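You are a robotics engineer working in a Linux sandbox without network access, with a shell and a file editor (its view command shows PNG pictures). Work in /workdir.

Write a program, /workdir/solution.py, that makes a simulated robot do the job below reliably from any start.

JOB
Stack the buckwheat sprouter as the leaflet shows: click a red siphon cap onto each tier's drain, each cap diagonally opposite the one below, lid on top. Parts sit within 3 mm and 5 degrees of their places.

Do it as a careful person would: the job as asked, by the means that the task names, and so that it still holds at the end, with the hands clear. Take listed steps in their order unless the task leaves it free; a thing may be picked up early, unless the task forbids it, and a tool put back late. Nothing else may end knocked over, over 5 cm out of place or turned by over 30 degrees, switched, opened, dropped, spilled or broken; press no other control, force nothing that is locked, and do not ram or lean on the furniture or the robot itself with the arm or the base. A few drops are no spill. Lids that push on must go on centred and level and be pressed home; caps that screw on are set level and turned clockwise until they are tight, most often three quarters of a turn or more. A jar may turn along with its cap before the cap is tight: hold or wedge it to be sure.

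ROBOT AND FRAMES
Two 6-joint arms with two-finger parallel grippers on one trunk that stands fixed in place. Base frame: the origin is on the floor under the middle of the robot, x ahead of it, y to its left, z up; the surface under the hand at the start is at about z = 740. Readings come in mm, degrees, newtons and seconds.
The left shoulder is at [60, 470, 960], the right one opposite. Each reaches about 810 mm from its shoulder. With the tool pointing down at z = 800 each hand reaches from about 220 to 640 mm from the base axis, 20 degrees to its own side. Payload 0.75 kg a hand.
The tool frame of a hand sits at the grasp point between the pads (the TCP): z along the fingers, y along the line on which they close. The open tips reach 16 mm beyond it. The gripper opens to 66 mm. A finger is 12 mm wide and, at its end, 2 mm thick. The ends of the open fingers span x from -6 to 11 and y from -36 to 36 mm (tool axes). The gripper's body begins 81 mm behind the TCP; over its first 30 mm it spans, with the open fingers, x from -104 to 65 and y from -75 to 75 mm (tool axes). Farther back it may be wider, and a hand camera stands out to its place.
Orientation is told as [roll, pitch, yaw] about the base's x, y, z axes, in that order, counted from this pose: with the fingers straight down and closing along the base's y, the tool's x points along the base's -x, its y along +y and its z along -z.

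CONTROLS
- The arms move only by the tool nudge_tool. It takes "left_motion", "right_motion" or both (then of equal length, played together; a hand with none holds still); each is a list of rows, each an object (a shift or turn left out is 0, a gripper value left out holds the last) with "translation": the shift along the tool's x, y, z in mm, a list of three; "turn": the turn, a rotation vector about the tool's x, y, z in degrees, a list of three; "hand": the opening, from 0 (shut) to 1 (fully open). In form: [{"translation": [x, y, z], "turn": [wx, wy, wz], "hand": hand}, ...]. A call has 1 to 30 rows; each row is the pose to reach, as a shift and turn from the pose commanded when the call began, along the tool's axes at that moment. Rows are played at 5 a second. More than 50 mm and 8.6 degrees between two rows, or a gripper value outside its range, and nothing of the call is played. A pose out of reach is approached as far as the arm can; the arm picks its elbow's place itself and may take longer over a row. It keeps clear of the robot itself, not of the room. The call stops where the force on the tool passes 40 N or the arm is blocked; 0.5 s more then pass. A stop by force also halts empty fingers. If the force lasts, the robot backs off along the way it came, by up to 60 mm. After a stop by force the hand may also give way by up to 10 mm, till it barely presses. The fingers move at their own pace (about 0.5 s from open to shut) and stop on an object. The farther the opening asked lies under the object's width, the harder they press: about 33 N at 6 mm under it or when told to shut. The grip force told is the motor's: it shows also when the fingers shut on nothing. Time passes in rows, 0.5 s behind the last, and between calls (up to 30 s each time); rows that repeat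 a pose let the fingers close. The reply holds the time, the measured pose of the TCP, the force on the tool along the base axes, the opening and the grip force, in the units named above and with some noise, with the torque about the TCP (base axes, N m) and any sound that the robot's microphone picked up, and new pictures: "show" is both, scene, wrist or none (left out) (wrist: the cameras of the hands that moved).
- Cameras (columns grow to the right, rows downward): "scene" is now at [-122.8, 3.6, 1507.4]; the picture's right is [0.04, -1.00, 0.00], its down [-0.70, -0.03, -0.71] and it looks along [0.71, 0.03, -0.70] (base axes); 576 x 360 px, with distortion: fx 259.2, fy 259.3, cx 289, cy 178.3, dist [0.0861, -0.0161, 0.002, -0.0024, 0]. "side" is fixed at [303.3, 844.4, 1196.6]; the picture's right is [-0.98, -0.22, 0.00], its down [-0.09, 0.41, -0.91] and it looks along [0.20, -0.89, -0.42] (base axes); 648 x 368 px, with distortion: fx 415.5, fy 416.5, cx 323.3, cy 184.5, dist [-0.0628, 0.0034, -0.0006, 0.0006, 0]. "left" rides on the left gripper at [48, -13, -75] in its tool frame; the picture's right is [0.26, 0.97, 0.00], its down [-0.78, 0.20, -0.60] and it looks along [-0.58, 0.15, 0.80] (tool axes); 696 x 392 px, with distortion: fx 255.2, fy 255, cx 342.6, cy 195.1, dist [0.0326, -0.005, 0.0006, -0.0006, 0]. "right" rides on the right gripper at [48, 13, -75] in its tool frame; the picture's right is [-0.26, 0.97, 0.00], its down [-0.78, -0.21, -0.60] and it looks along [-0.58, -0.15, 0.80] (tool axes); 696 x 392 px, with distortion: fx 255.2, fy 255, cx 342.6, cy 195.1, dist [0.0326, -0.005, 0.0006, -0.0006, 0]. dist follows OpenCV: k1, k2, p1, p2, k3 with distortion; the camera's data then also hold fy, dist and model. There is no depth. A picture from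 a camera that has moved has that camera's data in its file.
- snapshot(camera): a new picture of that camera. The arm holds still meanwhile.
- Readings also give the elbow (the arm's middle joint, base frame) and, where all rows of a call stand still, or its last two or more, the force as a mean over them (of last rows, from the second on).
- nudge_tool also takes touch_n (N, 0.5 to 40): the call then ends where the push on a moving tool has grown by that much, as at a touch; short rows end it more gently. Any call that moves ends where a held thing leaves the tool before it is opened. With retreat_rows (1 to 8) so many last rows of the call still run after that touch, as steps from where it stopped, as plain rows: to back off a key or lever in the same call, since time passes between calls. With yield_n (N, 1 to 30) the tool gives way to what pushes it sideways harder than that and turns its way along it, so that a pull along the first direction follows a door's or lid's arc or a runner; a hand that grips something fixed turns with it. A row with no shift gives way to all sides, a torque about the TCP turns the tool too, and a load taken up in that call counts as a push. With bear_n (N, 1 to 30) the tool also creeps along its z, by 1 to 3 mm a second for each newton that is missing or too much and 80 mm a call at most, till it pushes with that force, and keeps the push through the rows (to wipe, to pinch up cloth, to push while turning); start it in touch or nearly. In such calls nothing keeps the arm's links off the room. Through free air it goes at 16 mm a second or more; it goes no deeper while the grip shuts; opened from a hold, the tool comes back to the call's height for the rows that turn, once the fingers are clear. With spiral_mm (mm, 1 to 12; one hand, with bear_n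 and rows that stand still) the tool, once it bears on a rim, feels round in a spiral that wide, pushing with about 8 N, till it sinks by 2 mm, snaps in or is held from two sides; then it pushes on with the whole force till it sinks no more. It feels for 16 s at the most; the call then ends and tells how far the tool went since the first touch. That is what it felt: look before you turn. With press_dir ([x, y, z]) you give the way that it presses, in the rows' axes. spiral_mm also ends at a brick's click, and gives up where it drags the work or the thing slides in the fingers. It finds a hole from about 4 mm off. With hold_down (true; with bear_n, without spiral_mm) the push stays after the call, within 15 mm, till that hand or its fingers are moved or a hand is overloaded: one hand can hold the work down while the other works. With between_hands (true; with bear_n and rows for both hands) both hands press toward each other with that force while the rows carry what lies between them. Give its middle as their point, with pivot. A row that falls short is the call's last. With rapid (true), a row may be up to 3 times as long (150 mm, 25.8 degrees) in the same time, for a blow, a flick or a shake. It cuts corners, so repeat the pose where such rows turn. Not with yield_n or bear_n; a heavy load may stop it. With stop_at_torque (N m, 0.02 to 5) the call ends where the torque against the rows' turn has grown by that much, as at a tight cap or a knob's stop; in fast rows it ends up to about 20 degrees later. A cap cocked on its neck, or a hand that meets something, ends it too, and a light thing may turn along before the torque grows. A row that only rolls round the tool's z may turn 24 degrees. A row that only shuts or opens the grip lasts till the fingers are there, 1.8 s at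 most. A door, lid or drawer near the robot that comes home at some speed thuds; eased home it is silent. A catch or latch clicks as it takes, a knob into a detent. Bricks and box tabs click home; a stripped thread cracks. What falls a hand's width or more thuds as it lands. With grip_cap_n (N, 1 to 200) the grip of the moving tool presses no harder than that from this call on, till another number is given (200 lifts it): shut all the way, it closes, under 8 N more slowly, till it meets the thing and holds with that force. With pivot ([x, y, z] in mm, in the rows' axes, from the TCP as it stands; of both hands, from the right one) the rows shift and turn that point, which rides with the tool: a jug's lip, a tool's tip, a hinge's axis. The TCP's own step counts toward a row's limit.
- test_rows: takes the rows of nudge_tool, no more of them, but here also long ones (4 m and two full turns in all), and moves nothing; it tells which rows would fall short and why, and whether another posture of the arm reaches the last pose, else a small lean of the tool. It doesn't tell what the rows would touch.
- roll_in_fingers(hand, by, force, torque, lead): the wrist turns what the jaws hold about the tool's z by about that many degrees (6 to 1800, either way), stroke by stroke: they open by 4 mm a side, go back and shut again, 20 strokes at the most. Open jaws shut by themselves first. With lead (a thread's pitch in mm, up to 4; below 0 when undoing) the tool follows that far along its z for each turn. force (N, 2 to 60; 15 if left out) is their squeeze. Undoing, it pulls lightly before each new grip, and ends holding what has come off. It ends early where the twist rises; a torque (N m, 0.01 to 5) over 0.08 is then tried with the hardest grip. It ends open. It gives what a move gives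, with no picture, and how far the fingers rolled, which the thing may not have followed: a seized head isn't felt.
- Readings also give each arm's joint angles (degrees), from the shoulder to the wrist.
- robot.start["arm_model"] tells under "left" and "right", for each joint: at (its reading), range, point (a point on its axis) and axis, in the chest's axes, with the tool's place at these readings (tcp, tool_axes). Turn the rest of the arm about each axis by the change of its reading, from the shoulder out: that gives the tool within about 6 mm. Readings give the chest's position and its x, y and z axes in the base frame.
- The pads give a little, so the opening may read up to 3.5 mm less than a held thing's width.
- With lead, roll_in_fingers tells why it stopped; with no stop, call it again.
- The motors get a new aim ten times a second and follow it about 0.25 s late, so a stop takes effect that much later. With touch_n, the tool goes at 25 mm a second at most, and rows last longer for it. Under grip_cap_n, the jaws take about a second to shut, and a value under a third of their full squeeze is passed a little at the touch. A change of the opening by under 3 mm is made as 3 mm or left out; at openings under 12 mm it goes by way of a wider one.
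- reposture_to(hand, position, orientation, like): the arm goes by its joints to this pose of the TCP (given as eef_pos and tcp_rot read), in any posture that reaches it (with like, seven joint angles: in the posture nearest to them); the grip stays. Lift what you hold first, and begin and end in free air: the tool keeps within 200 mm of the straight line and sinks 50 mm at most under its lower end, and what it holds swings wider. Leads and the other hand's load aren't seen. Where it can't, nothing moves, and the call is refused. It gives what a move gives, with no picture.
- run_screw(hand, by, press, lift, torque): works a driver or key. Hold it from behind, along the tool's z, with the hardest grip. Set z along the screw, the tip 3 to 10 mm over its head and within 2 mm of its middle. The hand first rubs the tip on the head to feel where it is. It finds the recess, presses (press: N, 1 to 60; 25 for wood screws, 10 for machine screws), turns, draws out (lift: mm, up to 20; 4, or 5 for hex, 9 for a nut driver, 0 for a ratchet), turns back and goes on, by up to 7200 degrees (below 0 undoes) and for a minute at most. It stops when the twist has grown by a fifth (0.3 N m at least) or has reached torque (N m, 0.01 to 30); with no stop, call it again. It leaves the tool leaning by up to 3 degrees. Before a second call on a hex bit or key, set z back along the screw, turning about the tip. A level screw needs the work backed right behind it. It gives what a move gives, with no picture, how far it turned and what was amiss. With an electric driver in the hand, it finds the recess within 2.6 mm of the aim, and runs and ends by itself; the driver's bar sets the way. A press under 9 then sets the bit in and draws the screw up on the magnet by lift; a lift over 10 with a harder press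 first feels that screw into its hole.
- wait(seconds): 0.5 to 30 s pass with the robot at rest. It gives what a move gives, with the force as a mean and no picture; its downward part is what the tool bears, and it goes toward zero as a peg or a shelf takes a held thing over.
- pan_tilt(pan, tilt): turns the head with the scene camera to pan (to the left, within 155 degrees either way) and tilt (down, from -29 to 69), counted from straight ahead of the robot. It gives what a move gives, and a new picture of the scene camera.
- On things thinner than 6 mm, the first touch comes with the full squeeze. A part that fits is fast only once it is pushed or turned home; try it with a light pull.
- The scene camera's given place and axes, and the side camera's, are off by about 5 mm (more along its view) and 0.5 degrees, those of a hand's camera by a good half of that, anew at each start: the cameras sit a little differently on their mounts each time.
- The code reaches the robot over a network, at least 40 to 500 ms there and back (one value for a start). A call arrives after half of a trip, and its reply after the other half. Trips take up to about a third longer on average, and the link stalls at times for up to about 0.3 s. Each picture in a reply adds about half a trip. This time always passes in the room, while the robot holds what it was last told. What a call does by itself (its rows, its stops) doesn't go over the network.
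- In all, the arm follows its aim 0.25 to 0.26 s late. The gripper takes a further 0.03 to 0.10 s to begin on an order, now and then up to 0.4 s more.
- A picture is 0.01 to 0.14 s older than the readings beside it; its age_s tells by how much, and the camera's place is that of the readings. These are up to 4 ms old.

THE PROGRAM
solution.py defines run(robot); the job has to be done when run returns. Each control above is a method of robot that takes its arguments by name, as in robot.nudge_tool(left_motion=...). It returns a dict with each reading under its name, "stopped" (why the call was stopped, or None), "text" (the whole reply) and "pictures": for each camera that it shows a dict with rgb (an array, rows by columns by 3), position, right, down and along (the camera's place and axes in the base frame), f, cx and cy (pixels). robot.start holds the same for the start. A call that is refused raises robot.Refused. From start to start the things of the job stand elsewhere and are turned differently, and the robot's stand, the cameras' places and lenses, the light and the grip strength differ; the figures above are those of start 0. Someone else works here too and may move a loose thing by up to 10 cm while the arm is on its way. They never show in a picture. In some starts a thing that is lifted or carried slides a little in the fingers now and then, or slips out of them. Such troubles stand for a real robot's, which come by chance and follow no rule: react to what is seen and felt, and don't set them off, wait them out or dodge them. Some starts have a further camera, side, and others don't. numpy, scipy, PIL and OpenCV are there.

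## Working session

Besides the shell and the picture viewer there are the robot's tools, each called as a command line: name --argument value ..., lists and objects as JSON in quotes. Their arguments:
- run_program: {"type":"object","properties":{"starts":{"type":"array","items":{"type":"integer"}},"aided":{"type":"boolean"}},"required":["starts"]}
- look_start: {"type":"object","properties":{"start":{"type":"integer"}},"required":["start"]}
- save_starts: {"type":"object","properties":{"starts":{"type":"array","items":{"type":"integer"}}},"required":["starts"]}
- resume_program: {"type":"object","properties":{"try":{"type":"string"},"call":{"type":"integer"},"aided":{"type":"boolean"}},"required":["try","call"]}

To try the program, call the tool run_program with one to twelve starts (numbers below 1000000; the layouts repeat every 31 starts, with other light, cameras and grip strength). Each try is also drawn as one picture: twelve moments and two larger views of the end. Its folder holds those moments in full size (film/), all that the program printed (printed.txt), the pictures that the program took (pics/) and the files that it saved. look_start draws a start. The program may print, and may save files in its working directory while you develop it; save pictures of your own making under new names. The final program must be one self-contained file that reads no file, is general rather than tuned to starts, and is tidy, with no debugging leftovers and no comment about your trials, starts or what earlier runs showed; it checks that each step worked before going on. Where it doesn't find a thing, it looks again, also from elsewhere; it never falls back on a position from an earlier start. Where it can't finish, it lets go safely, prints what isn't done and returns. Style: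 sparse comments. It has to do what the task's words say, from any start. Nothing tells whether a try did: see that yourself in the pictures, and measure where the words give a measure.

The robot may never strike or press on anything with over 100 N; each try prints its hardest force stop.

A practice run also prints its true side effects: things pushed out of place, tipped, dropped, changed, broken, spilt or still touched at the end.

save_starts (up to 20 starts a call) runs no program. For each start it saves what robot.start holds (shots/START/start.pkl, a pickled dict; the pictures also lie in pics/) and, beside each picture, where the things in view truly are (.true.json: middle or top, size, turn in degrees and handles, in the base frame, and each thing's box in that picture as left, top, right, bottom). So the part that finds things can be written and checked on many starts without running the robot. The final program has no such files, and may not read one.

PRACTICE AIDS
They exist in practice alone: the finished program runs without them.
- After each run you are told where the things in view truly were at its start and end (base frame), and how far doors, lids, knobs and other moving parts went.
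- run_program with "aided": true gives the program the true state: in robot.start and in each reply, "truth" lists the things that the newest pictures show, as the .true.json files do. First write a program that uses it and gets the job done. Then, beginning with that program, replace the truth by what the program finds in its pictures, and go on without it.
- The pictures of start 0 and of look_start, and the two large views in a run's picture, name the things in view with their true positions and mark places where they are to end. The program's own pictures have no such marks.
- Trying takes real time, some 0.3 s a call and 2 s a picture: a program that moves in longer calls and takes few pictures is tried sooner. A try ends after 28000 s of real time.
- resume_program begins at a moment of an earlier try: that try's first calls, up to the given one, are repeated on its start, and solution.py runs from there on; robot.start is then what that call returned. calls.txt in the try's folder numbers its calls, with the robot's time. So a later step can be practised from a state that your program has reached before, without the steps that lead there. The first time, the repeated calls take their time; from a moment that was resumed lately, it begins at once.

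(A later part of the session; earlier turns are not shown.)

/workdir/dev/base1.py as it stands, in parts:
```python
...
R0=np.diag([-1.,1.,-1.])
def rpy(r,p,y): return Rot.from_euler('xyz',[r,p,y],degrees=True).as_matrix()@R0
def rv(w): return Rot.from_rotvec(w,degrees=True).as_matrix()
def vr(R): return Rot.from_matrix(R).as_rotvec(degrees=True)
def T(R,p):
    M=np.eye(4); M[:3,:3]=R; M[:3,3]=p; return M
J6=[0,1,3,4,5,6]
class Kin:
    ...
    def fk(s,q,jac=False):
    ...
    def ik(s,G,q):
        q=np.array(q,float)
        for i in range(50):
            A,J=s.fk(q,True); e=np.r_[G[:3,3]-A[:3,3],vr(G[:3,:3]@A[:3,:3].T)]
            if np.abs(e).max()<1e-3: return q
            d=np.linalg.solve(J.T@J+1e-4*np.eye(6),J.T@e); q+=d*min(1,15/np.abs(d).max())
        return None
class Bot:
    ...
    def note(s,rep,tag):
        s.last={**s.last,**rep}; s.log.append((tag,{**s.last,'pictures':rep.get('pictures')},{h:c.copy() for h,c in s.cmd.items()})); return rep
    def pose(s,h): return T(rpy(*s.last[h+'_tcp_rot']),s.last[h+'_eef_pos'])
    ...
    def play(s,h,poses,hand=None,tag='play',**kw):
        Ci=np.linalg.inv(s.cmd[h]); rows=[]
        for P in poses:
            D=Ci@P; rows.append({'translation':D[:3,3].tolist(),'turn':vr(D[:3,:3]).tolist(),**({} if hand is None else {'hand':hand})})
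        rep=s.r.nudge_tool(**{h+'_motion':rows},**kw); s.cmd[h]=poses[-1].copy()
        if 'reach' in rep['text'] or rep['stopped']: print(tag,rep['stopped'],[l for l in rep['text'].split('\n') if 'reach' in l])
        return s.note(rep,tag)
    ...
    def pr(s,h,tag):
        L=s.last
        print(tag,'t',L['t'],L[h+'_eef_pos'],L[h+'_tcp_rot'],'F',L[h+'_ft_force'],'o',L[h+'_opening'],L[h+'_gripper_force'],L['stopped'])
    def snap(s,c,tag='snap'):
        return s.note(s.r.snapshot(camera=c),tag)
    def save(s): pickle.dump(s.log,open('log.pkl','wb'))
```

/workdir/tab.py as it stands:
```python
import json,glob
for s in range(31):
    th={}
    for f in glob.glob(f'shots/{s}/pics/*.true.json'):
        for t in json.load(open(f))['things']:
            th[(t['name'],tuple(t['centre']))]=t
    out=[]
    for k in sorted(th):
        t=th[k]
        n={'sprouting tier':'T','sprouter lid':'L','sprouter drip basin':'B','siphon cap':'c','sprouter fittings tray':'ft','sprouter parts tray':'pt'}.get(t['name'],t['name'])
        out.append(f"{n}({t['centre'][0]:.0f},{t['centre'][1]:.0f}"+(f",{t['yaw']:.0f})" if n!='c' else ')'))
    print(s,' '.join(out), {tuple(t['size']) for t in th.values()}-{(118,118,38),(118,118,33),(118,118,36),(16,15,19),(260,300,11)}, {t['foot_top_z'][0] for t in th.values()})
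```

```bash
cd /workdir; python3 -c "import matplotlib; print(matplotlib.__version__)"; cat > dev/an1.py <<'E'
import sys; sys.path.insert(0,'dev')
from base1 import *
np.set_printoptions(precision=2,suppress=True,linewidth=200)
for run in ['005_start0','005_start1']:
  L=pickle.load(open(f'runs/{run}/log.pkl','rb'))
  for h in('left','right'):
    k=Kin(L[0][1],h); E=[];TA=[];Q=[];ER=[]
    for tag,r,c in L:
        if tag!='sw'+h: continue
        q=np.array(r[h+'_joint angles'])[J6]; P=T(rpy(*r[h+'_tcp_rot']),r[h+'_eef_pos'])
        qm=k.ik(P,q); qc=k.ik(c[h],q); A,J=k.fk(qm,True)
        tau=np.degrees(J[:3]).T@np.array(r[h+'_ft_force'])/1000+J[3:].T@np.array(r[h+'_torque'])
        E.append(qc-qm); TA.append(tau); Q.append(qc); ER.append(qm-q)
    E=np.array(E);TA=np.array(TA);Q=np.array(Q)
    print(run,h,'ik-read',np.mean(ER,0),np.std(ER,0))
    if run[-1]=='0' and h=='left':
        for i in range(0,49): print(np.round(Q[i,0]-Q[0,0],2),E[i],TA[i])
    print(' up',E[8:13].mean(0),E[8:13].std(0),'\n down',E[26:37].mean(0),E[26:37].std(0))
    print(' kp Nm/deg',np.array([np.polyfit(E[:,j],TA[:,j],1) for j in range(6)]).T.round(3).tolist())
E
python3 dev/an1.py
```

```text
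005_start0 left ik-read [ 0.02  0.01 -0.01  0.   -0.    0.02] [0.04 0.04 0.05 0.04 0.05 0.04]
0.0 [ 0.12 -0.37 -0.15 -0.06 -0.12  0.24] [ 0.06 -1.17 -0.57  0.02  0.21 -0.03]
0.25 [ 0.05 -0.09 -0.51  0.19  0.21  0.17] [ 0.16 -0.05  0.79  0.03  0.62 -0.05]
0.5 [-0.03 -0.13 -0.57  0.21  0.2   0.26] [-0.    0.38  1.68 -0.16  0.93 -0.07]
0.75 [-0.    0.03 -0.92  0.3   0.37 -0.06] [-0.06  0.    0.95 -0.09  0.64 -0.03]
1.0 [ 0.01 -0.05 -1.08  0.33  0.36  0.12] [ 0.03  1.16  3.06 -0.1   1.55 -0.04]
1.25 [ 0.02 -0.09 -1.11  0.48  0.2  -0.22] [-0.02  0.78  3.07 -0.08  1.75  0.01]
1.5 [ 0.16  0.06 -1.19  0.2   0.31 -0.03] [-0.41  0.7   2.68 -0.26  1.48  0.01]
1.75 [ 0.11 -0.17 -0.88  0.29  0.06  0.07] [-0.07  0.97  2.94 -0.14  1.57 -0.02]
2.0 [ 0.28  0.04 -1.06  0.01  0.23  0.19] [ 0.29  0.89  2.53 -0.01  1.36  0.  ]
2.25 [ 0.27  0.06 -1.21  0.1   0.2   0.34] [-0.18  1.1   3.21 -0.18  1.68 -0.02]
2.5 [ 0.12 -0.07 -1.03  0.32  0.27  0.2 ] [-0.2   0.89  2.78 -0.2   1.5  -0.02]
2.75 [ 0.2  -0.05 -1.18  0.03  0.47  0.33] [0.39 0.71 2.71 0.05 1.56 0.02]
3.0 [ 0.15 -0.26 -0.72  0.19  0.12  0.4 ] [ 0.17  1.01  3.   -0.08  1.61 -0.08]
2.75 [-0.08 -0.63 -0.08 -0.13 -0.47  0.17] [ 0.13  1.05  3.04 -0.05  1.62 -0.01]
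2.5 [-0.19 -0.92  0.17 -0.21 -0.27  0.01] [-0.08 -0.99 -1.51  0.05 -0.51 -0.  ]
2.25 [-0.24 -1.17  0.4  -0.01 -0.52 -0.15] [-0.28 -0.8  -1.27 -0.04 -0.46  0.  ]
2.0 [-0.04 -1.34  0.09 -0.24 -0.31 -0.04] [-0.03 -1.   -1.93  0.14 -0.8   0.07]
1.75 [-0.14 -1.62 -0.07 -0.12 -0.34 -0.13] [ 0.26 -0.68 -2.19  0.2  -1.17 -0.01]
1.5 [-0.1  -1.9   0.24 -0.21 -0.62 -0.24] [ 0.33 -0.04 -1.6   0.25 -1.05  0.04]
1.25 [-0.19 -2.09  0.32  0.02 -0.35 -0.08] [ 0.29 -0.38 -2.57  0.21 -1.59  0.01]
1.0 [-0.12 -2.31  0.42 -0.15 -0.57 -0.22] [ 0.24 -0.31 -2.86  0.17 -1.91  0.02]
0.75 [-0.02 -2.31  0.08 -0.24 -0.2  -0.27] [ 0.31 -0.64 -3.25  0.25 -1.94  0.07]
0.5 [-0.22 -2.5   0.3  -0.08 -0.42 -0.1 ] [ 0.17  0.37 -1.76  0.1  -1.53  0.01]
0.25 [-0.09 -2.36  0.12 -0.24 -0.28 -0.  ] [ 0.25 -0.03 -2.24  0.15 -1.53  0.06]
-0.0 [-0.19 -2.42  0.26 -0.12 -0.38 -0.23] [ 0.26 -0.46 -2.98  0.12 -1.83  0.04]
-0.25 [-0.13 -2.33 -0.05  0.01 -0.06 -0.39] [-0.12 -0.59 -2.82  0.   -1.67  0.01]
-0.5 [-0.16 -2.25 -0.12 -0.23  0.1  -0.04] [ 0.57 -0.32 -2.6   0.31 -1.62  0.03]
-0.75 [-0.2  -2.34 -0.02 -0.1  -0.07 -0.2 ] [ 0.36 -0.35 -2.84  0.22 -1.81  0.05]
-1.0 [-0.3  -2.36  0.17  0.02 -0.27 -0.42] [ 0.31  0.04 -2.35  0.16 -1.68  0.02]
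-1.25 [-0.14 -2.42  0.3  -0.15 -0.23  0.1 ] [ 0.04 -0.55 -3.02  0.04 -1.84 -0.01]
-1.5 [-0.05 -2.33  0.23 -0.17 -0.4   0.11] [ 0.27 -0.04 -2.71  0.15 -1.8   0.04]
-1.75 [-0.04 -2.36  0.35 -0.13 -0.58 -0.08] [ 0.06  0.13 -2.23  0.11 -1.55  0.06]
-2.0 [ 0.11 -2.46  0.39 -0.25 -0.33  0.11] [ 0.19 -0.21 -2.93  0.12 -1.87  0.04]
-2.25 [-0.18 -2.37  0.39 -0.05 -0.51 -0.13] [ 0.04 -0.36 -2.98  0.07 -1.86  0.04]
-2.5 [-0.24 -2.46  0.49 -0.01 -0.6  -0.4 ] [ 0.31 -0.24 -2.8   0.15 -1.81  0.03]
-2.75 [-0.2  -2.41  0.51 -0.21 -0.56 -0.38] [ 0.29 -0.13 -2.51  0.09 -1.6  -0.01]
-3.0 [-0.25 -2.52  0.49 -0.1  -0.42 -0.17] [-0.25 -0.46 -2.85 -0.15 -1.72  0.  ]
-2.75 [-0.09 -2.11  0.02  0.23 -0.19 -0.14] [ 0.04  0.22 -2.07  0.01 -1.57  0.01]
-2.5 [ 0.01 -1.91 -0.14  0.27 -0.2   0.14] [ 0.27  0.82 -0.02  0.01 -0.52 -0.04]
-2.25 [-0.04 -1.58 -0.47  0.44  0.1   0.12] [ 0.04  0.26 -0.39 -0.06 -0.41 -0.04]
-2.0 [ 0.01 -1.36 -0.65  0.39  0.27 -0.12] [-0.21  1.19  1.17 -0.15  0.15 -0.05]
-1.75 [ 0.09 -1.06 -0.9   0.34  0.46  0.06] [-0.3   0.14  0.04 -0.21  0.01 -0.04]
-1.5 [ 0.22 -0.86 -0.88  0.07  0.39  0.28] [-0.37  0.99  2.24 -0.15  1.01 -0.02]
-1.25 [ 0.16 -0.57 -0.68  0.02  0.13  0.34] [-0.05  0.6   2.57 -0.08  1.43 -0.06]
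-1.0 [ 0.11 -0.31 -0.9   0.34  0.41  0.37] [ 0.23  0.17  1.19  0.06  0.81 -0.03]
-0.75 [ 0.21 -0.22 -0.88 -0.    0.38  0.26] [-0.08  0.66  2.84 -0.08  1.63 -0.07]
-0.5 [-0.03 -0.3  -0.75  0.25  0.28  0.03] [0.1  0.1  1.84 0.09 1.27 0.  ]
-0.25 [ 0.1  -0.37 -0.68  0.37  0.1   0.3 ] [-0.27  0.98  3.01 -0.22  1.61 -0.05]
-0.0 [ 0.25 -0.23 -0.91  0.02  0.43  0.25] [ 0.13  0.91  2.74 -0.02  1.44 -0.05]
 up [ 0.2  -0.06 -1.04  0.13  0.26  0.29] [0.06 0.11 0.18 0.11 0.12 0.08] 
 down [-0.15 -2.39  0.29 -0.13 -0.35 -0.14] [0.11 0.07 0.2  0.08 0.21 0.19]
 kp Nm/deg [[-0.478, 0.323, -3.826, -0.411, 3.002, -0.107], [0.061, 0.514, -1.269, 0.015, -0.056, -0.003]]
005_start0 right ik-read [-0.01 -0.01  0.02 -0.01 -0.01 -0.  ] [0.03 0.04 0.05 0.04 0.06 0.06]
 up [ 0.1  -0.24 -0.75  0.23  0.25  0.1 ] [0.04 0.13 0.18 0.09 0.14 0.14] 
 down [-0.16 -2.42  0.03 -0.24 -0.23 -0.18] [0.09 0.12 0.18 0.12 0.16 0.15]
 kp Nm/deg [[-0.648, 0.073, -4.186, -0.379, 3.062, -0.08], [0.006, 0.398, -1.715, -0.005, -0.357, 0.005]]
005_start1 left ik-read [ 0.03  0.    0.01  0.01 -0.01  0.03] [0.04 0.04 0.06 0.04 0.05 0.04]
 up [ 0.14 -0.22 -0.7   0.23  0.06  0.22] [0.09 0.06 0.09 0.09 0.13 0.23] 
 down [-0.12 -2.49  0.18 -0.2  -0.35 -0.11] [0.05 0.06 0.09 0.11 0.11 0.06]
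 kp Nm/deg [[-0.593, 0.229, -4.563, -0.489, 2.991, -0.046], [0.011, 0.501, -1.041, -0.002, 0.296, -0.002]]
005_start1 right ik-read [ 0.01 -0.03  0.05  0.01 -0.03  0.01] [0.03 0.04 0.05 0.04 0.06 0.05]
 up [ 0.14 -0.26 -0.67  0.24  0.13  0.11] [0.03 0.15 0.16 0.09 0.16 0.07] 
 down [-0.1  -2.41  0.16 -0.28 -0.27 -0.06] [0.07 0.07 0.1  0.1  0.11 0.16]
 kp Nm/deg [[-0.727, 0.247, -5.095, -0.461, 3.648, -0.104], [0.07, 0.514, -1.381, 0.0, 0.101, 0.002]]Traceback (most recent call last):
  File "<string>", line 1, in <module>
    import matplotlib; print(matplotlib.__version__)
    ^^^^^^^^^^^^^^^^^
ModuleNotFoundError: No module named 'matplotlib'
```

```bash
cd /workdir
cat > dev/base2.py <<'E'
MID=np.array([0,-1.3,-.32,0,0,0]); HALF=np.array([.13,1.12,.45,.2,.22,.15])
def tool(yaw,tilt=0,spin=0): return rv([0,0,yaw])@rv([0,-tilt,0])@rv([0,0,spin])@R0
def goto(b,h,p,R=None,hand=None,step=30,astep=6,tag='goto',**kw):
    k=b.k[h]; C=b.pose(h); R=C[:3,:3] if R is None else R
    d=np.array(p,float)-C[:3,3]; w=vr(C[:3,:3].T@R)
    n=int(max(1,np.ceil(np.linalg.norm(d)/step),np.ceil(np.linalg.norm(w)/astep)))
    q=k.ik(C,b.q(h)); P=[]
    for i in range(1,n+1):
        q2=k.ik(T(C[:3,:3]@rv(w*i/n),C[:3,3]+d*i/n),q)
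        if q2 is None: raise RuntimeError(f'reach {p}')
        P.append(k.fk(q2+MID+HALF*np.clip((q2-q)/.03,-1,1))); dq=q2-q; q=q2
    while len(P)>28:
        b.play(h,P[:20],hand,tag='part'); P=P[20:]
    r=b.play(h,P+[P[-1]],hand,tag=('arr',h,q,dq),**kw)
    r=b.play(h,[k.fk(q+MID)],hand,tag=('mid',h,q,dq))
    return r
def grip(b,h,v,**kw): return b.play(h,[b.cmd[h]]*2,v,tag='grip',**kw)
E
cat dev/base1.py dev/base2.py > solution.py; cat >> solution.py <<'E'
def run(robot):
    b=Bot(robot)
    try:
        for h,sg in (('left',1),('right',-1)):
            p=[380,sg*260,950]
            b.cmd[h]=T(R0,p); r=b.note(robot.reposture_to(hand=h,position=p,orientation=[0,0,0]),'repo')
        L,Rr='left','right'
        goto(b,L,[690,110,960],tool(-15,55)); b.snap(L,'leaf')
        goto(b,L,[700,70,990],tool(-25,60)); b.snap(L,'leaf')
        goto(b,L,[510,260,880],tool(0)); b.snap(L,'tier')
        goto(b,Rr,[690,-90,980],tool(20,60)); b.snap(Rr,'leaf')
        goto(b,Rr,[470,-70,870],tool(20,10)); b.snap(Rr,'basin')
        goto(b,Rr,[470,-257,870],tool(0)); b.snap(Rr,'lid')
        goto(b,L,[482,202,830],tool(0),hand=.5); b.snap(L,'pre')
        goto(b,L,[482,202,778],step=15); b.snap(L,'at')
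        grip(b,L,0); b.snap(L,'gr'); b.pr(L,'grip')
        goto(b,L,[482,202,850]); b.snap(L,'up')
        goto(b,L,[400,60,950]); b.snap(L,'up'); b.pr(L,'up')
        goto(b,Rr,[400,-70,960],tool(90,50)); b.snap(Rr,'side')
        goto(b,Rr,[400,-30,935],tool(90,65)); b.snap(Rr,'side')
        goto(b,L,[400,60,1010]); b.snap(Rr,'side'); b.snap('side')
        goto(b,Rr,[400,-260,950],tool(0))
        goto(b,L,[482,202,850]);goto(b,L,[482,202,779],step=15); grip(b,L,.5); goto(b,L,[482,202,860])
        goto(b,Rr,[453,-257,830],tool(-12),hand=.8); b.snap(Rr,'pre')
        goto(b,Rr,[453,-257,774],step=15); b.snap(Rr,'at'); grip(b,Rr,0); b.snap(Rr,'gr'); b.pr(Rr,'grip')
        goto(b,Rr,[453,-257,850]); goto(b,Rr,[400,-120,950],tool(0)); b.snap(Rr,'up')
        goto(b,L,[400,30,935],tool(-90,65),hand=1); b.snap(L,'side')
        goto(b,Rr,[400,-120,1000]); b.snap(L,'side')
        goto(b,Rr,[453,-257,850],tool(-12)); goto(b,Rr,[453,-257,775],step=15); grip(b,Rr,.8); goto(b,Rr,[453,-257,850])
        goto(b,Rr,[428,-370,830],tool(0),hand=.7); b.snap(Rr,'pre')
        goto(b,Rr,[428,-370,767],step=15); b.snap(Rr,'at'); grip(b,Rr,0); b.snap(Rr,'gr'); b.pr(Rr,'grip')
        goto(b,Rr,[428,-370,850]); goto(b,Rr,[400,-60,950],tool(90)); b.snap(Rr,'up'); b.snap(L,'side')
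        goto(b,Rr,[400,-30,1000],tool(0)); b.snap(L,'side')
    finally:
        b.save()
E
```

```text
(no output)
```

run_program --starts '[0]' --aided true

```text
start 0: the program ran to its end; ended at 124 s after 96 calls; force stops 0; side effects: sprouter siphon2 is still touched; picture: runs/006_start0/film.png
truly, at the start (base frame, mm): sprouting tier middle [482.0, 260.0, 763.0], turned -1.0 degrees; sprouting tier middle [627.0, 283.0, 763.0], turned -91.0 degrees; sprouting tier middle [593.0, -298.0, 763.0], turned 168.0 degrees; sprouter lid middle [453.0, -257.0, 760.0], turned -102.0 degrees; sprouter drip basin middle [483.0, -30.0, 758.0], turned -3.0 degrees; siphon cap middle [454.0, 391.0, 753.0], turned -91.0 degrees; siphon cap middle [509.0, 390.0, 753.0], turned -91.0 degrees; siphon cap middle [428.0, -370.0, 753.0], turned -102.0 degrees; sprouter fittings tray middle [513.0, -311.0, 745.0], turned -102.0 degrees; sprouter parts tray middle [552.0, 304.0, 745.0], turned -91.0 degrees
truly, at the end (base frame, mm): sprouting tier middle [472.0, 259.0, 763.0], turned 8.0 degrees; sprouting tier middle [627.0, 283.0, 763.0], turned -91.0 degrees; sprouting tier middle [593.0, -298.0, 763.0], turned 168.0 degrees; sprouter lid middle [454.0, -256.0, 760.0], turned -103.0 degrees; sprouter drip basin middle [483.0, -30.0, 758.0], turned -3.0 degrees; siphon cap middle [454.0, 391.0, 753.0], turned -91.0 degrees; siphon cap middle [509.0, 390.0, 753.0], turned -91.0 degrees; siphon cap middle [399.0, -27.0, 987.0], turned -109.0 degrees; sprouter parts tray middle [552.0, 304.0, 745.0], turned -91.0 degrees; sprouter fittings tray middle [513.0, -311.0, 745.0], turned -102.0 degrees; sprouter leaflet middle [820.0, 30.0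, 873.0], turned -90.0 degrees
truly, parts that move: brown gift box lid flap turns from 90 (shut) to 0 (open) degrees: 0 at the start, 0 to 0 on the way, 0 at the end; brown gift box right lid wing turns from 90 (shut) to 0 (open) degrees: 0 at the start, 0 to 0 on the way, 0 at the end; brown gift box lid turns from 90 (shut) to 0 (open) degrees: 0 at the start, 0 to 0 on the way, 0 at the end; brown gift box left lid wing turns from 90 (shut) to 0 (open) degrees: 0 at the start, 0 to 0 on the way, 0 at the end
grip t 34.0 [482.1, 201.9, 776.1] [0.4, 0.2, 0.2] F [5.0, -3.2, 1.7] o 3.0 32.0 None
up t 40.5 [397.8, 56.7, 948.4] [0.7, 0.8, 0.3] F [2.2, -2.5, -1.3] o 2.2 32.8 None
grip t 75.9 [451.6, -257.3, 772.8] [-0.2, 0.2, -12.1] F [-3.0, -1.5, -0.8] o 21.6 33.8 None
grip t 110.2 [428.0, -370.1, 765.3] [0.3, -0.1, 0.4] F [0.0, -0.4, -0.6] o 14.7 33.0 None
```

```bash
cd /workdir; cat > dev/sheet.py <<'E'
import sys,pickle,numpy as np,cv2
def pics(run):
    L=pickle.load(open(f'/workdir/runs/{run}/log.pkl','rb')); out=[]
    for tag,r,c in L[1:]:
        for cam,p in (r.get('pictures') or {}).items(): out.append((tag,cam,p,r))
    return out
def sheet(ims,cols=2,path='/tmp/a.png'):
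    h=max(i.shape[0] for i in ims); w=max(i.shape[1] for i in ims); rows=(len(ims)+cols-1)//cols
    W=np.zeros((h*rows,w*cols,3),np.uint8)
    for i,m in enumerate(ims): W[h*(i//cols):h*(i//cols)+m.shape[0],w*(i%cols):w*(i%cols)+m.shape[1]]=m
    cv2.imwrite(path,W[...,::-1])
if __name__=='__main__':
    P=pics(sys.argv[1])
    if len(sys.argv)==2: print([(i,p[0],p[1]) for i,p in enumerate(P)])
    else:
        ims=[]
        for i in map(int,sys.argv[2:]):
            m=P[i][2]['rgb'].copy(); cv2.putText(m,f'{i} {P[i][0]} {P[i][1]}',(5,385),0,.5,(255,255,0),1); ims.append(m)
        sheet(ims)
E
python3 dev/sheet.py 006_start0; python3 - <<'E'
import sys; sys.path.insert(0,'/workdir/dev')
from sheet import *
P=pics('006_start0')
sheet([cv2.resize(P[i][2]['rgb'][::-1,::-1][60:],None,fx=2,fy=2,interpolation=cv2.INTER_CUBIC) for i in (1,3)],1)
E
```

```text
[(0, 'leaf', 'left'), (1, 'leaf', 'left'), (2, 'tier', 'left'), (3, 'leaf', 'right'), (4, 'basin', 'right'), (5, 'lid', 'right'), (6, 'pre', 'left'), (7, 'at', 'left'), (8, 'gr', 'left'), (9, 'up', 'left'), (10, 'up', 'left'), (11, 'side', 'right'), (12, 'side', 'right'), (13, 'side', 'right'), (14, 'snap', 'side'), (15, 'pre', 'right'), (16, 'at', 'right'), (17, 'gr', 'right'), (18, 'up', 'right'), (19, 'side', 'left'), (20, 'side', 'left'), (21, 'pre', 'right'), (22, 'at', 'right'), (23, 'gr', 'right'), (24, 'up', 'right'), (25, 'side', 'left'), (26, 'side', 'left')]
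```

View /tmp/a.png

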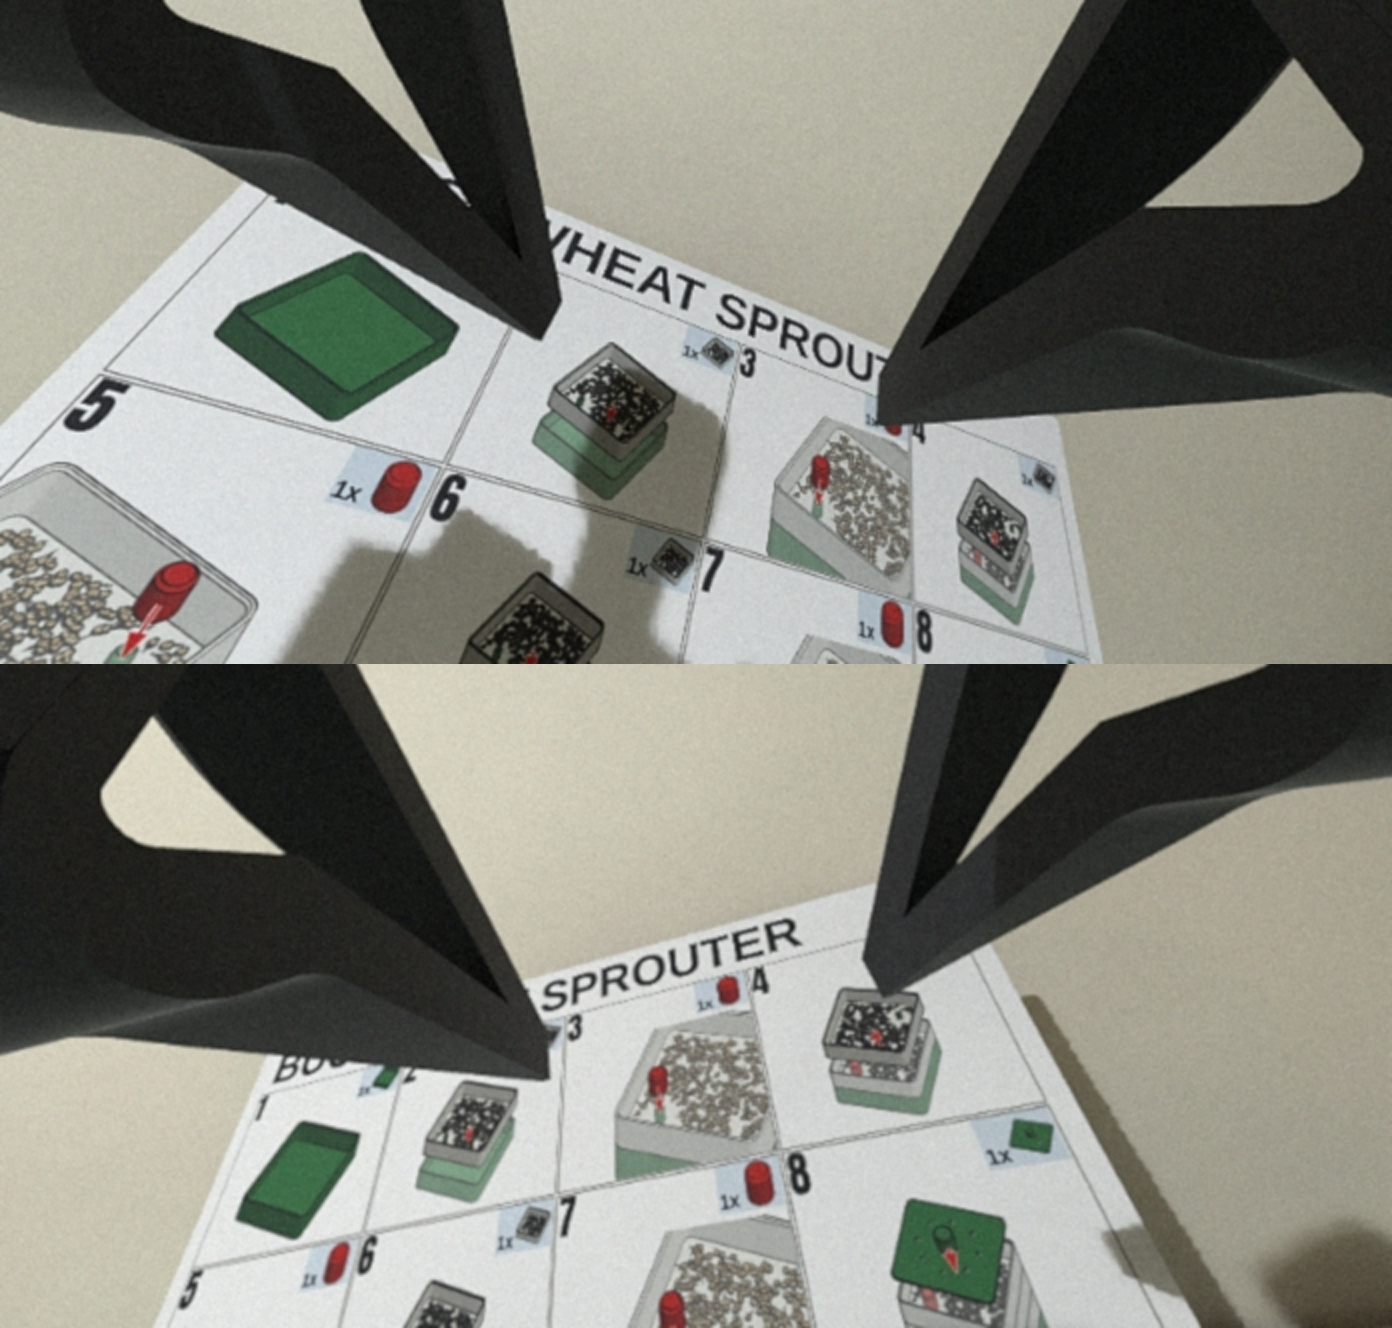

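```bash
cd /workdir; python3 dev/sheet.py 006_start0 4 7 8 9 12 13 17 20
```

```text
(no output)
```

View /tmp/a.png

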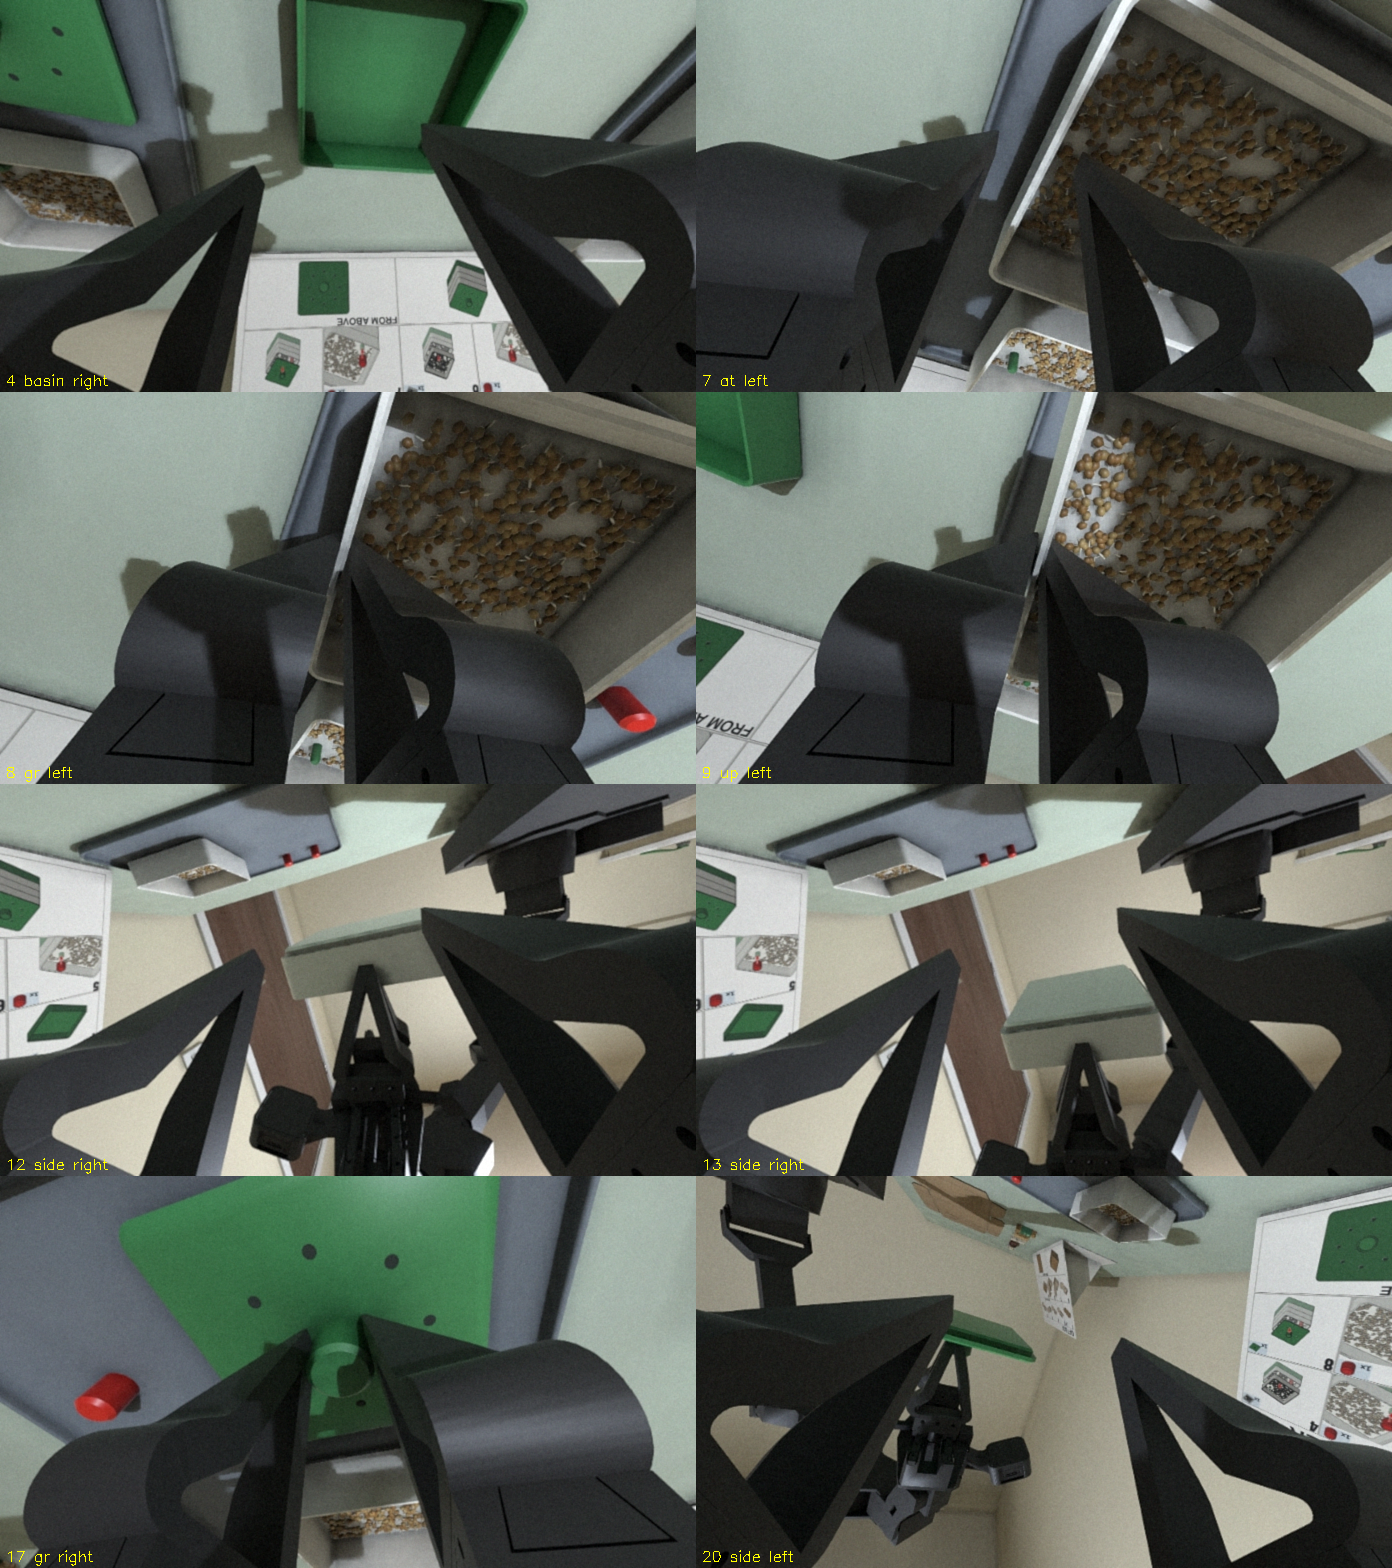

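```bash
cd /workdir; python3 - <<'E'
import sys; sys.path.insert(0,'/workdir/dev')
from sheet import *
P=pics('006_start0')
def z(i,x,y,s=4,w=174,h=110): return cv2.resize(P[i][2]['rgb'][y:y+h*4//s,x:x+w*4//s],None,fx=s,fy=s,interpolation=cv2.INTER_CUBIC)
sheet([z(12,270,110),z(13,295,175),z(19,180,60,2),z(22,180,60,2),z(24,270,90),z(26,180,60,2)])
E
cat > dev/an2.py <<'E'
import sys; sys.path.insert(0,'dev')
from base1 import *
np.set_printoptions(precision=2,suppress=True,linewidth=200)
L=pickle.load(open(f'runs/{sys.argv[1]}/log.pkl','rb'))
K={h:Kin(L[0][1],h) for h in('left','right')}
for tag,r,c in L:
    if isinstance(tag,tuple):
        n,h,qd,dq=tag;k=K[h]; P=T(rpy(*r[h+'_tcp_rot']),r[h+'_eef_pos']); q=k.ik(P,qd)
        if n=='arr': s=f'{h[0]} {np.round(qd[1:3])} dir {np.sign(np.round(dq,1)).astype(int)} e {q-qd}'; p0=P[:3,3]
        else: print(s,P[:3,3]-k.fk(qd)[:3,3],P[:3,3]-p0)
E
python3 dev/an2.py 006_start0
```

```text
l [51. 45.] dir [-1  1 -1 -1 -1 -1] e [ 0.28 -0.32  1.34 -1.   -0.05  0.97] [-3.5 -1.3 -2.5] [ 0.  -1.4  3. ]
l [57. 30.] dir [-1  1 -1  1  1 -1] e [ 0.2  -0.27  1.13 -0.86 -0.1   1.19] [-2.6 -1.  -5.4] [-0.7 -1.  -0.5]
l [33. 76.] dir [-1 -1  1  1  1  1] e [ 0.1   0.39 -0.46 -0.01  0.3  -0.2 ] [ 0.  -0.7 -1.4] [-0.4  0.4 -0.3]
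r [50. 45.] dir [-1  1 -1 -1 -1 -1] e [-0.11  0.82 -1.37  0.87  0.95 -1.14] [ 1.7 -0.6 -2.9] [-0.2 -0.2 -0.4]
r [43. 60.] dir [1 1 1 1 1 1] e [-0.16  0.17  0.45  0.2  -0.27 -0.19] [-0.7 -1.  -3. ] [-0.3  0.7  1.1]
r [27. 88.] dir [-1 -1  1  1  1 -1] e [-0.08 -0.06  0.06  0.1   0.18 -0.33] [-0.8 -1.   0.2] [-0.2 -0.3  0. ]
l [38. 78.] dir [ 1  1  1 -1 -1  1] e [ 0.16  0.15 -0.47 -0.07  0.6   0.19] [ 0.  -1.2  0.4] [ 0.4  0.  -0.5]
l [43. 80.] dir [ 0  1  1  0 -1  0] e [ 0.12  0.28 -0.35 -0.11  0.48  0.27] [-0.2 -0.4 -1.9] [ 0.5  0.  -1. ]
l [36. 77.] dir [ 0 -1 -1  0  1  0] e [-0.1  -0.24  0.64  0.08 -0.1  -0.23] [-0.9  2.   1.3] [1.1 0.  2.3]
l [39. 52.] dir [ 1  1 -1  0  1  1] e [ 0.45  0.67 -0.85  0.1   0.38  0.55] [-2.2 -3.3 -1.6] [0.3 0.8 0.2]
r [19. 98.] dir [ 1  1 -1  1  1 -1] e [-0.2   0.1  -0.23 -0.39  0.44  0.28] [ 0.6 -0.6  0.2] [-0.1  0.6  0.4]
r [ 27. 100.] dir [ 1  1  1  1  1 -1] e [ 0.28  0.23 -0.01 -0.05 -0.29 -0.05] [-1.8  1.  -3.6] [-0.4 -0.4 -1. ]
l [42. 36.] dir [-1  1 -1  0  1 -1] e [ 0.19 -0.    0.77 -0.02 -0.27  0.18] [-1.8 -0.4 -1.9] [0.1 0.  2. ]
r [11. 97.] dir [-1  1 -1 -1  1  1] e [-0.28 -0.5   0.35  0.07 -0.13 -0.2 ] [ 0.3 -2.1  1.2] [ 0.5  0.  -0.5]
l [37. 76.] dir [-1  1  1 -1 -1 -1] e [-0.17  0.48 -0.16 -0.07 -0.04 -0.05] [ 1.   1.5 -3.8] [ 0.   0.1 -0.4]
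l [44. 78.] dir [ 0  1  1  0 -1  1] e [ 0.07 -0.21  0.27 -0.22 -0.18  0.08] [-0.2  0.5  0.8] [0.1 0.2 0.2]
l [36. 75.] dir [ 0 -1 -1  0  1  0] e [ 0.07  0.32 -0.56  0.12  0.4   0.03] [ 0.9 -0.6  0.2] [0.6 0.8 0.3]
r [29. 95.] dir [-1  1 -1  0 -1  1] e [-0.22  0.06 -0.08  0.01 -0.12 -0.13] [ 0.5 -1.4 -0. ] [-1.  -0.3  0.1]
r [35. 96.] dir [ 0  1  1  0 -1  0] e [ 0.05 -0.03  0.37 -0.1  -0.27  0.22] [-1.8 -0.1 -1.4] [-0.4  0.5 -0.2]
r [27. 93.] dir [ 0 -1 -1  0  1  0] e [ 0.06  0.53 -0.14 -0.01 -0.25  0.06] [ 0.3  1.2 -3.1] [-0.1  0.5  0.4]
r [28. 72.] dir [ 1  1 -1  0  1  1] e [-0.33  0.44 -0.63  0.07  0.4  -0.34] [ 2.5 -0.5 -0.4] [-0.2  0.4  0.1]
l [ 27. 100.] dir [ 1  1 -1  1  1 -1] e [ 0.13 -0.3   0.5   0.24 -0.47 -0.3 ] [-1.8  0.6 -0.7] [-0.8 -0.1 -0.2]
r [27. 63.] dir [ 1 -1 -1  0  1  1] e [-0.01  0.62 -0.58  0.    0.24 -0.01] [ 1.1  1.2 -3.4] [-0.1  0.1 -1.1]
r [27. 94.] dir [-1  1  1  0 -1 -1] e [-0.53 -0.2   0.19  0.31  0.18 -0.89] [ 0.5 -3.9  0.5] [ 0.2 -0.4 -0.2]
r [35. 96.] dir [ 1  1  1  0 -1  1] e [ 0.01  0.06  0.51  0.09 -0.5  -0.05] [-1.6 -0.8 -2.1] [ 0.3 -0.1  0.4]
r [27. 93.] dir [ 0 -1 -1  0  1  0] e [ 0.01 -0.24  0.08 -0.07  0.08  0.04] [ 0.4 -2.   1.1] [ 0.6 -1.7 -0.4]
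r [ 19. 112.] dir [-1 -1  1  0 -1 -1] e [-0.59 -0.54 -0.04  0.06  0.37 -0.83] [ 1.  -3.2  3.9] [-0.2  0.4  0.1]
r [ 27. 113.] dir [ 1  1  1  0 -1  1] e [ 0.03  0.26  0.02 -0.07 -0.06 -0.02] [-0.8 -0.2 -1.9] [ 0.   0.  -0.1]
r [ 16. 111.] dir [ 0 -1 -1  0  1  0] e [-0.08 -0.37  0.06 -0.12 -0.08 -0.11] [ 0.9 -0.9  2.5] [ 0.1 -0.2  0.3]
r [38. 53.] dir [ 1  1 -1  0  1 -1] e [-0.04 -0.54  1.51 -0.06 -0.89  0.16] [-0.6 -0.7  0.4] [0.4 1.5 3.3]
r [54. 15.] dir [ 1  1 -1  0  1  1] e [ 0.2  -0.75  1.81  0.04 -0.78  0.22] [-1.7  0.5 -0.9] [ 0.4 -0.2  0.7]
```

View /tmp/a.png

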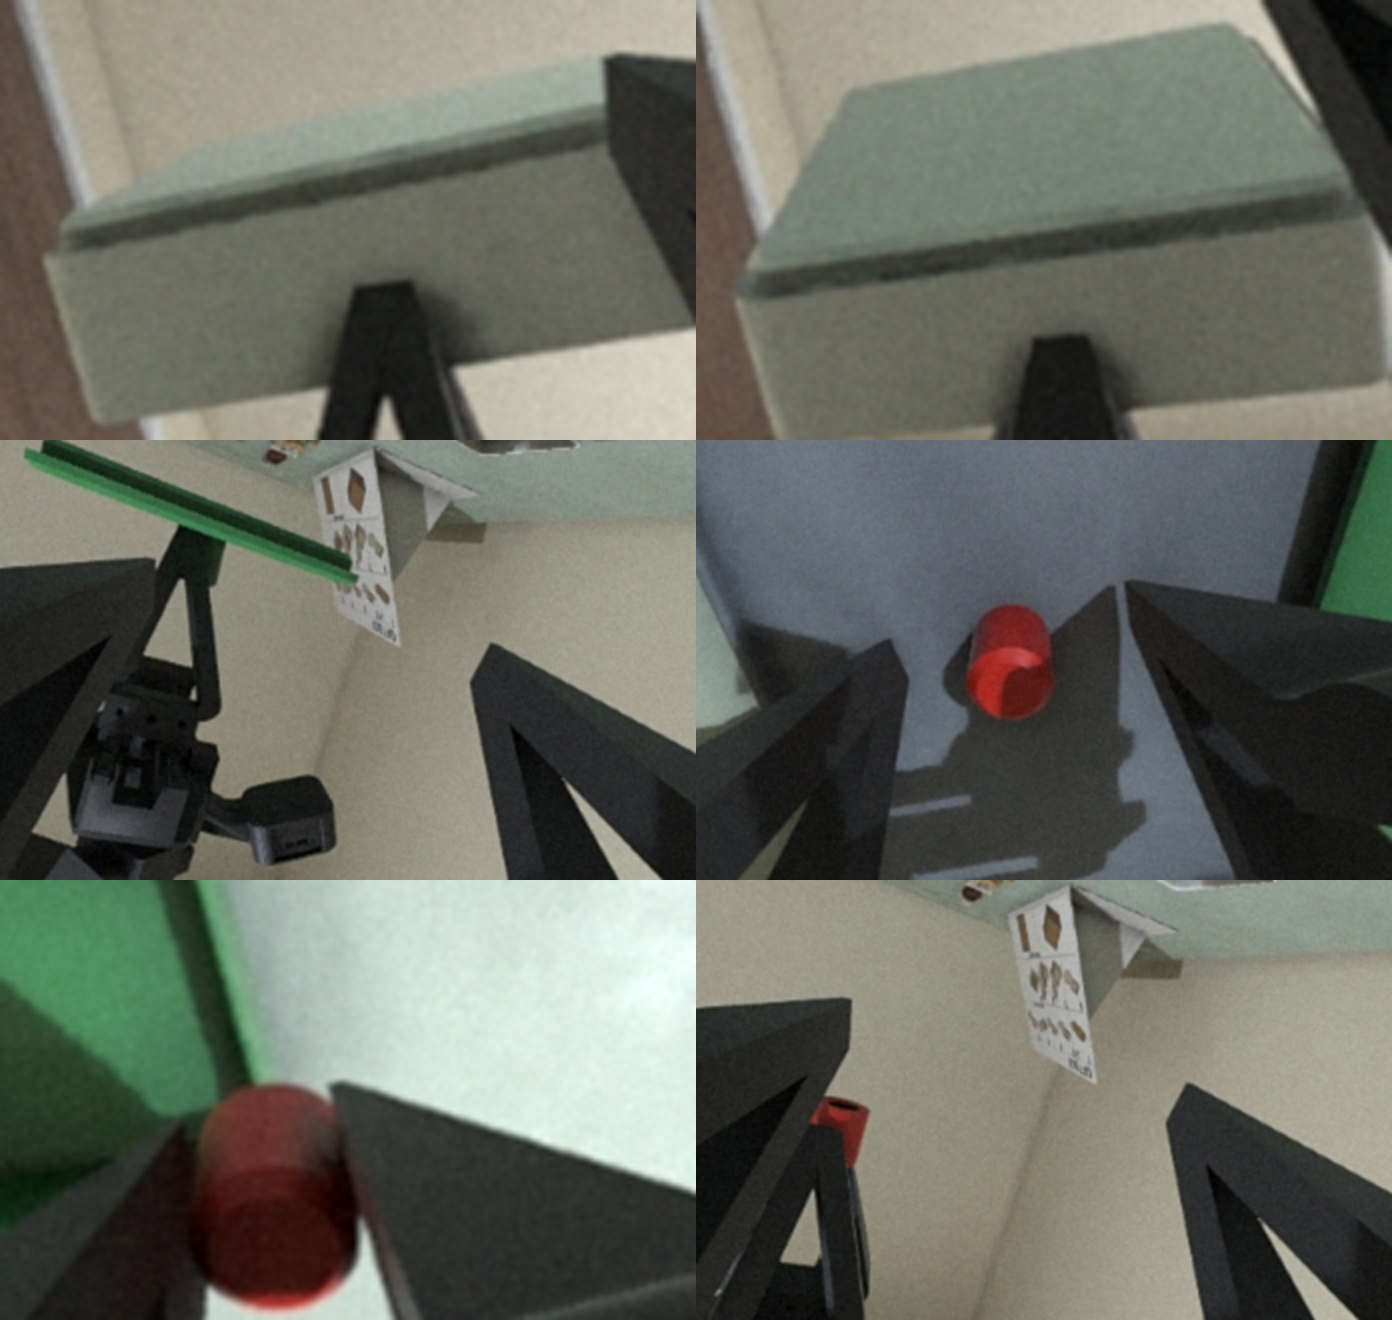

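```bash
cd /workdir; python3 - <<'E'
import sys; sys.path.insert(0,'/workdir/dev')
from sheet import *
S=[pickle.load(open(f'shots/{s}/start.pkl','rb')) for s in range(31)]
sheet([S[s]['pictures']['scene']['rgb'][80:300,120:560] for s in (2,3,4,5,7,9,11,13,15,18,19,21,23,25,30)],3)
sheet([cv2.resize(S[s]['pictures']['left']['rgb'],None,fx=.6,fy=.6,interpolation=cv2.INTER_AREA) for s in (2,3,4,5,7,9,11,13,15)],3,'/tmp/b.png')
from base1 import *
for s in range(0,31,4):
    d=S[s]; p=d['pictures']['left']; R=rpy(*d['left_tcp_rot']); sc=d['pictures']['scene']
    print(s,p['rgb'].shape,p['f'],p['cx'],p['cy'],p['dist'][:2],np.round(R.T@(p['position']-d['left_eef_pos']),1),np.round(R.T@p['along'],3),sc['position'],sc['f'],d['chest position'],d['left_eef_pos'],d['right_eef_pos'])
E
```

```text
0 (392, 696, 3) 255.2 342.6 195.1 [ 0.0326 -0.005 ] [ 46.7 -11.8 -75. ] [-0.576  0.153  0.803] [-122.8    3.6 1507.4] 259.2 [-0.0, 0.1, 960.0] [346.4, 233.8, 1055.2] [340.3, -95.3, 992.8]
4 (392, 696, 3) 255.2 342.6 195.1 [ 0.0326 -0.005 ] [ 48.5 -14.1 -74.7] [-0.577  0.153  0.803] [-124.   -22.6 1510.4] 288.9 [-0.1, -0.1, 960.0] [329.7, 128.2, 990.8] [267.3, -113.2, 1071.6]
8 (392, 696, 3) 255.2 342.6 195.1 [ 0.0326 -0.005 ] [ 49.4 -13.7 -74.9] [-0.577  0.152  0.802] [-123.3    7.4 1506.8] 215.4 [-0.0, -0.1, 960.0] [368.1, 199.3, 1028.6] [340.3, -97.6, 1036.0]
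12 (392, 696, 3) 255.2 342.6 195.1 [ 0.0326 -0.005 ] [ 48.3 -14.3 -75. ] [-0.578  0.153  0.802] [-125.9  -18.8 1505.6] 250.2 [0.0, 0.1, 959.9] [315.5, 161.4, 1075.8] [323.5, -144.5, 1023.5]
16 (392, 696, 3) 255.2 342.6 195.1 [ 0.0326 -0.005 ] [ 47.5 -11.8 -74.9] [-0.578  0.152  0.802] [-124.7   16.2 1506.7] 258.3 [-0.0, 0.2, 959.9] [367.1, 200.5, 1005.7] [339.3, -101.1, 994.9]
20 (392, 696, 3) 255.2 342.6 195.1 [ 0.0326 -0.005 ] [ 49.5 -12.  -74.7] [-0.576  0.152  0.803] [-120.7  -10.6 1512.5] 233.6 [0.1, 0.0, 960.0] [365.5, 202.9, 1000.6] [331.6, -124.3, 1023.2]
24 (392, 696, 3) 255.2 342.6 195.1 [ 0.0326 -0.005 ] [ 49.3 -11.8 -74.8] [-0.577  0.153  0.803] [-138.3    2.4 1486.7] 235.2 [-0.0, -0.0, 960.1] [315.5, 160.9, 1056.5] [346.5, -73.3, 1019.9]
28 (392, 696, 3) 255.2 342.6 195.1 [ 0.0326 -0.005 ] [ 47.3 -13.7 -74.9] [-0.576  0.152  0.803] [-140.3  -19.4 1487.6] 222.3 [0.2, 0.1, 960.1] [262.7, 123.7, 1080.7] [322.1, -148.0, 1066.8]
```

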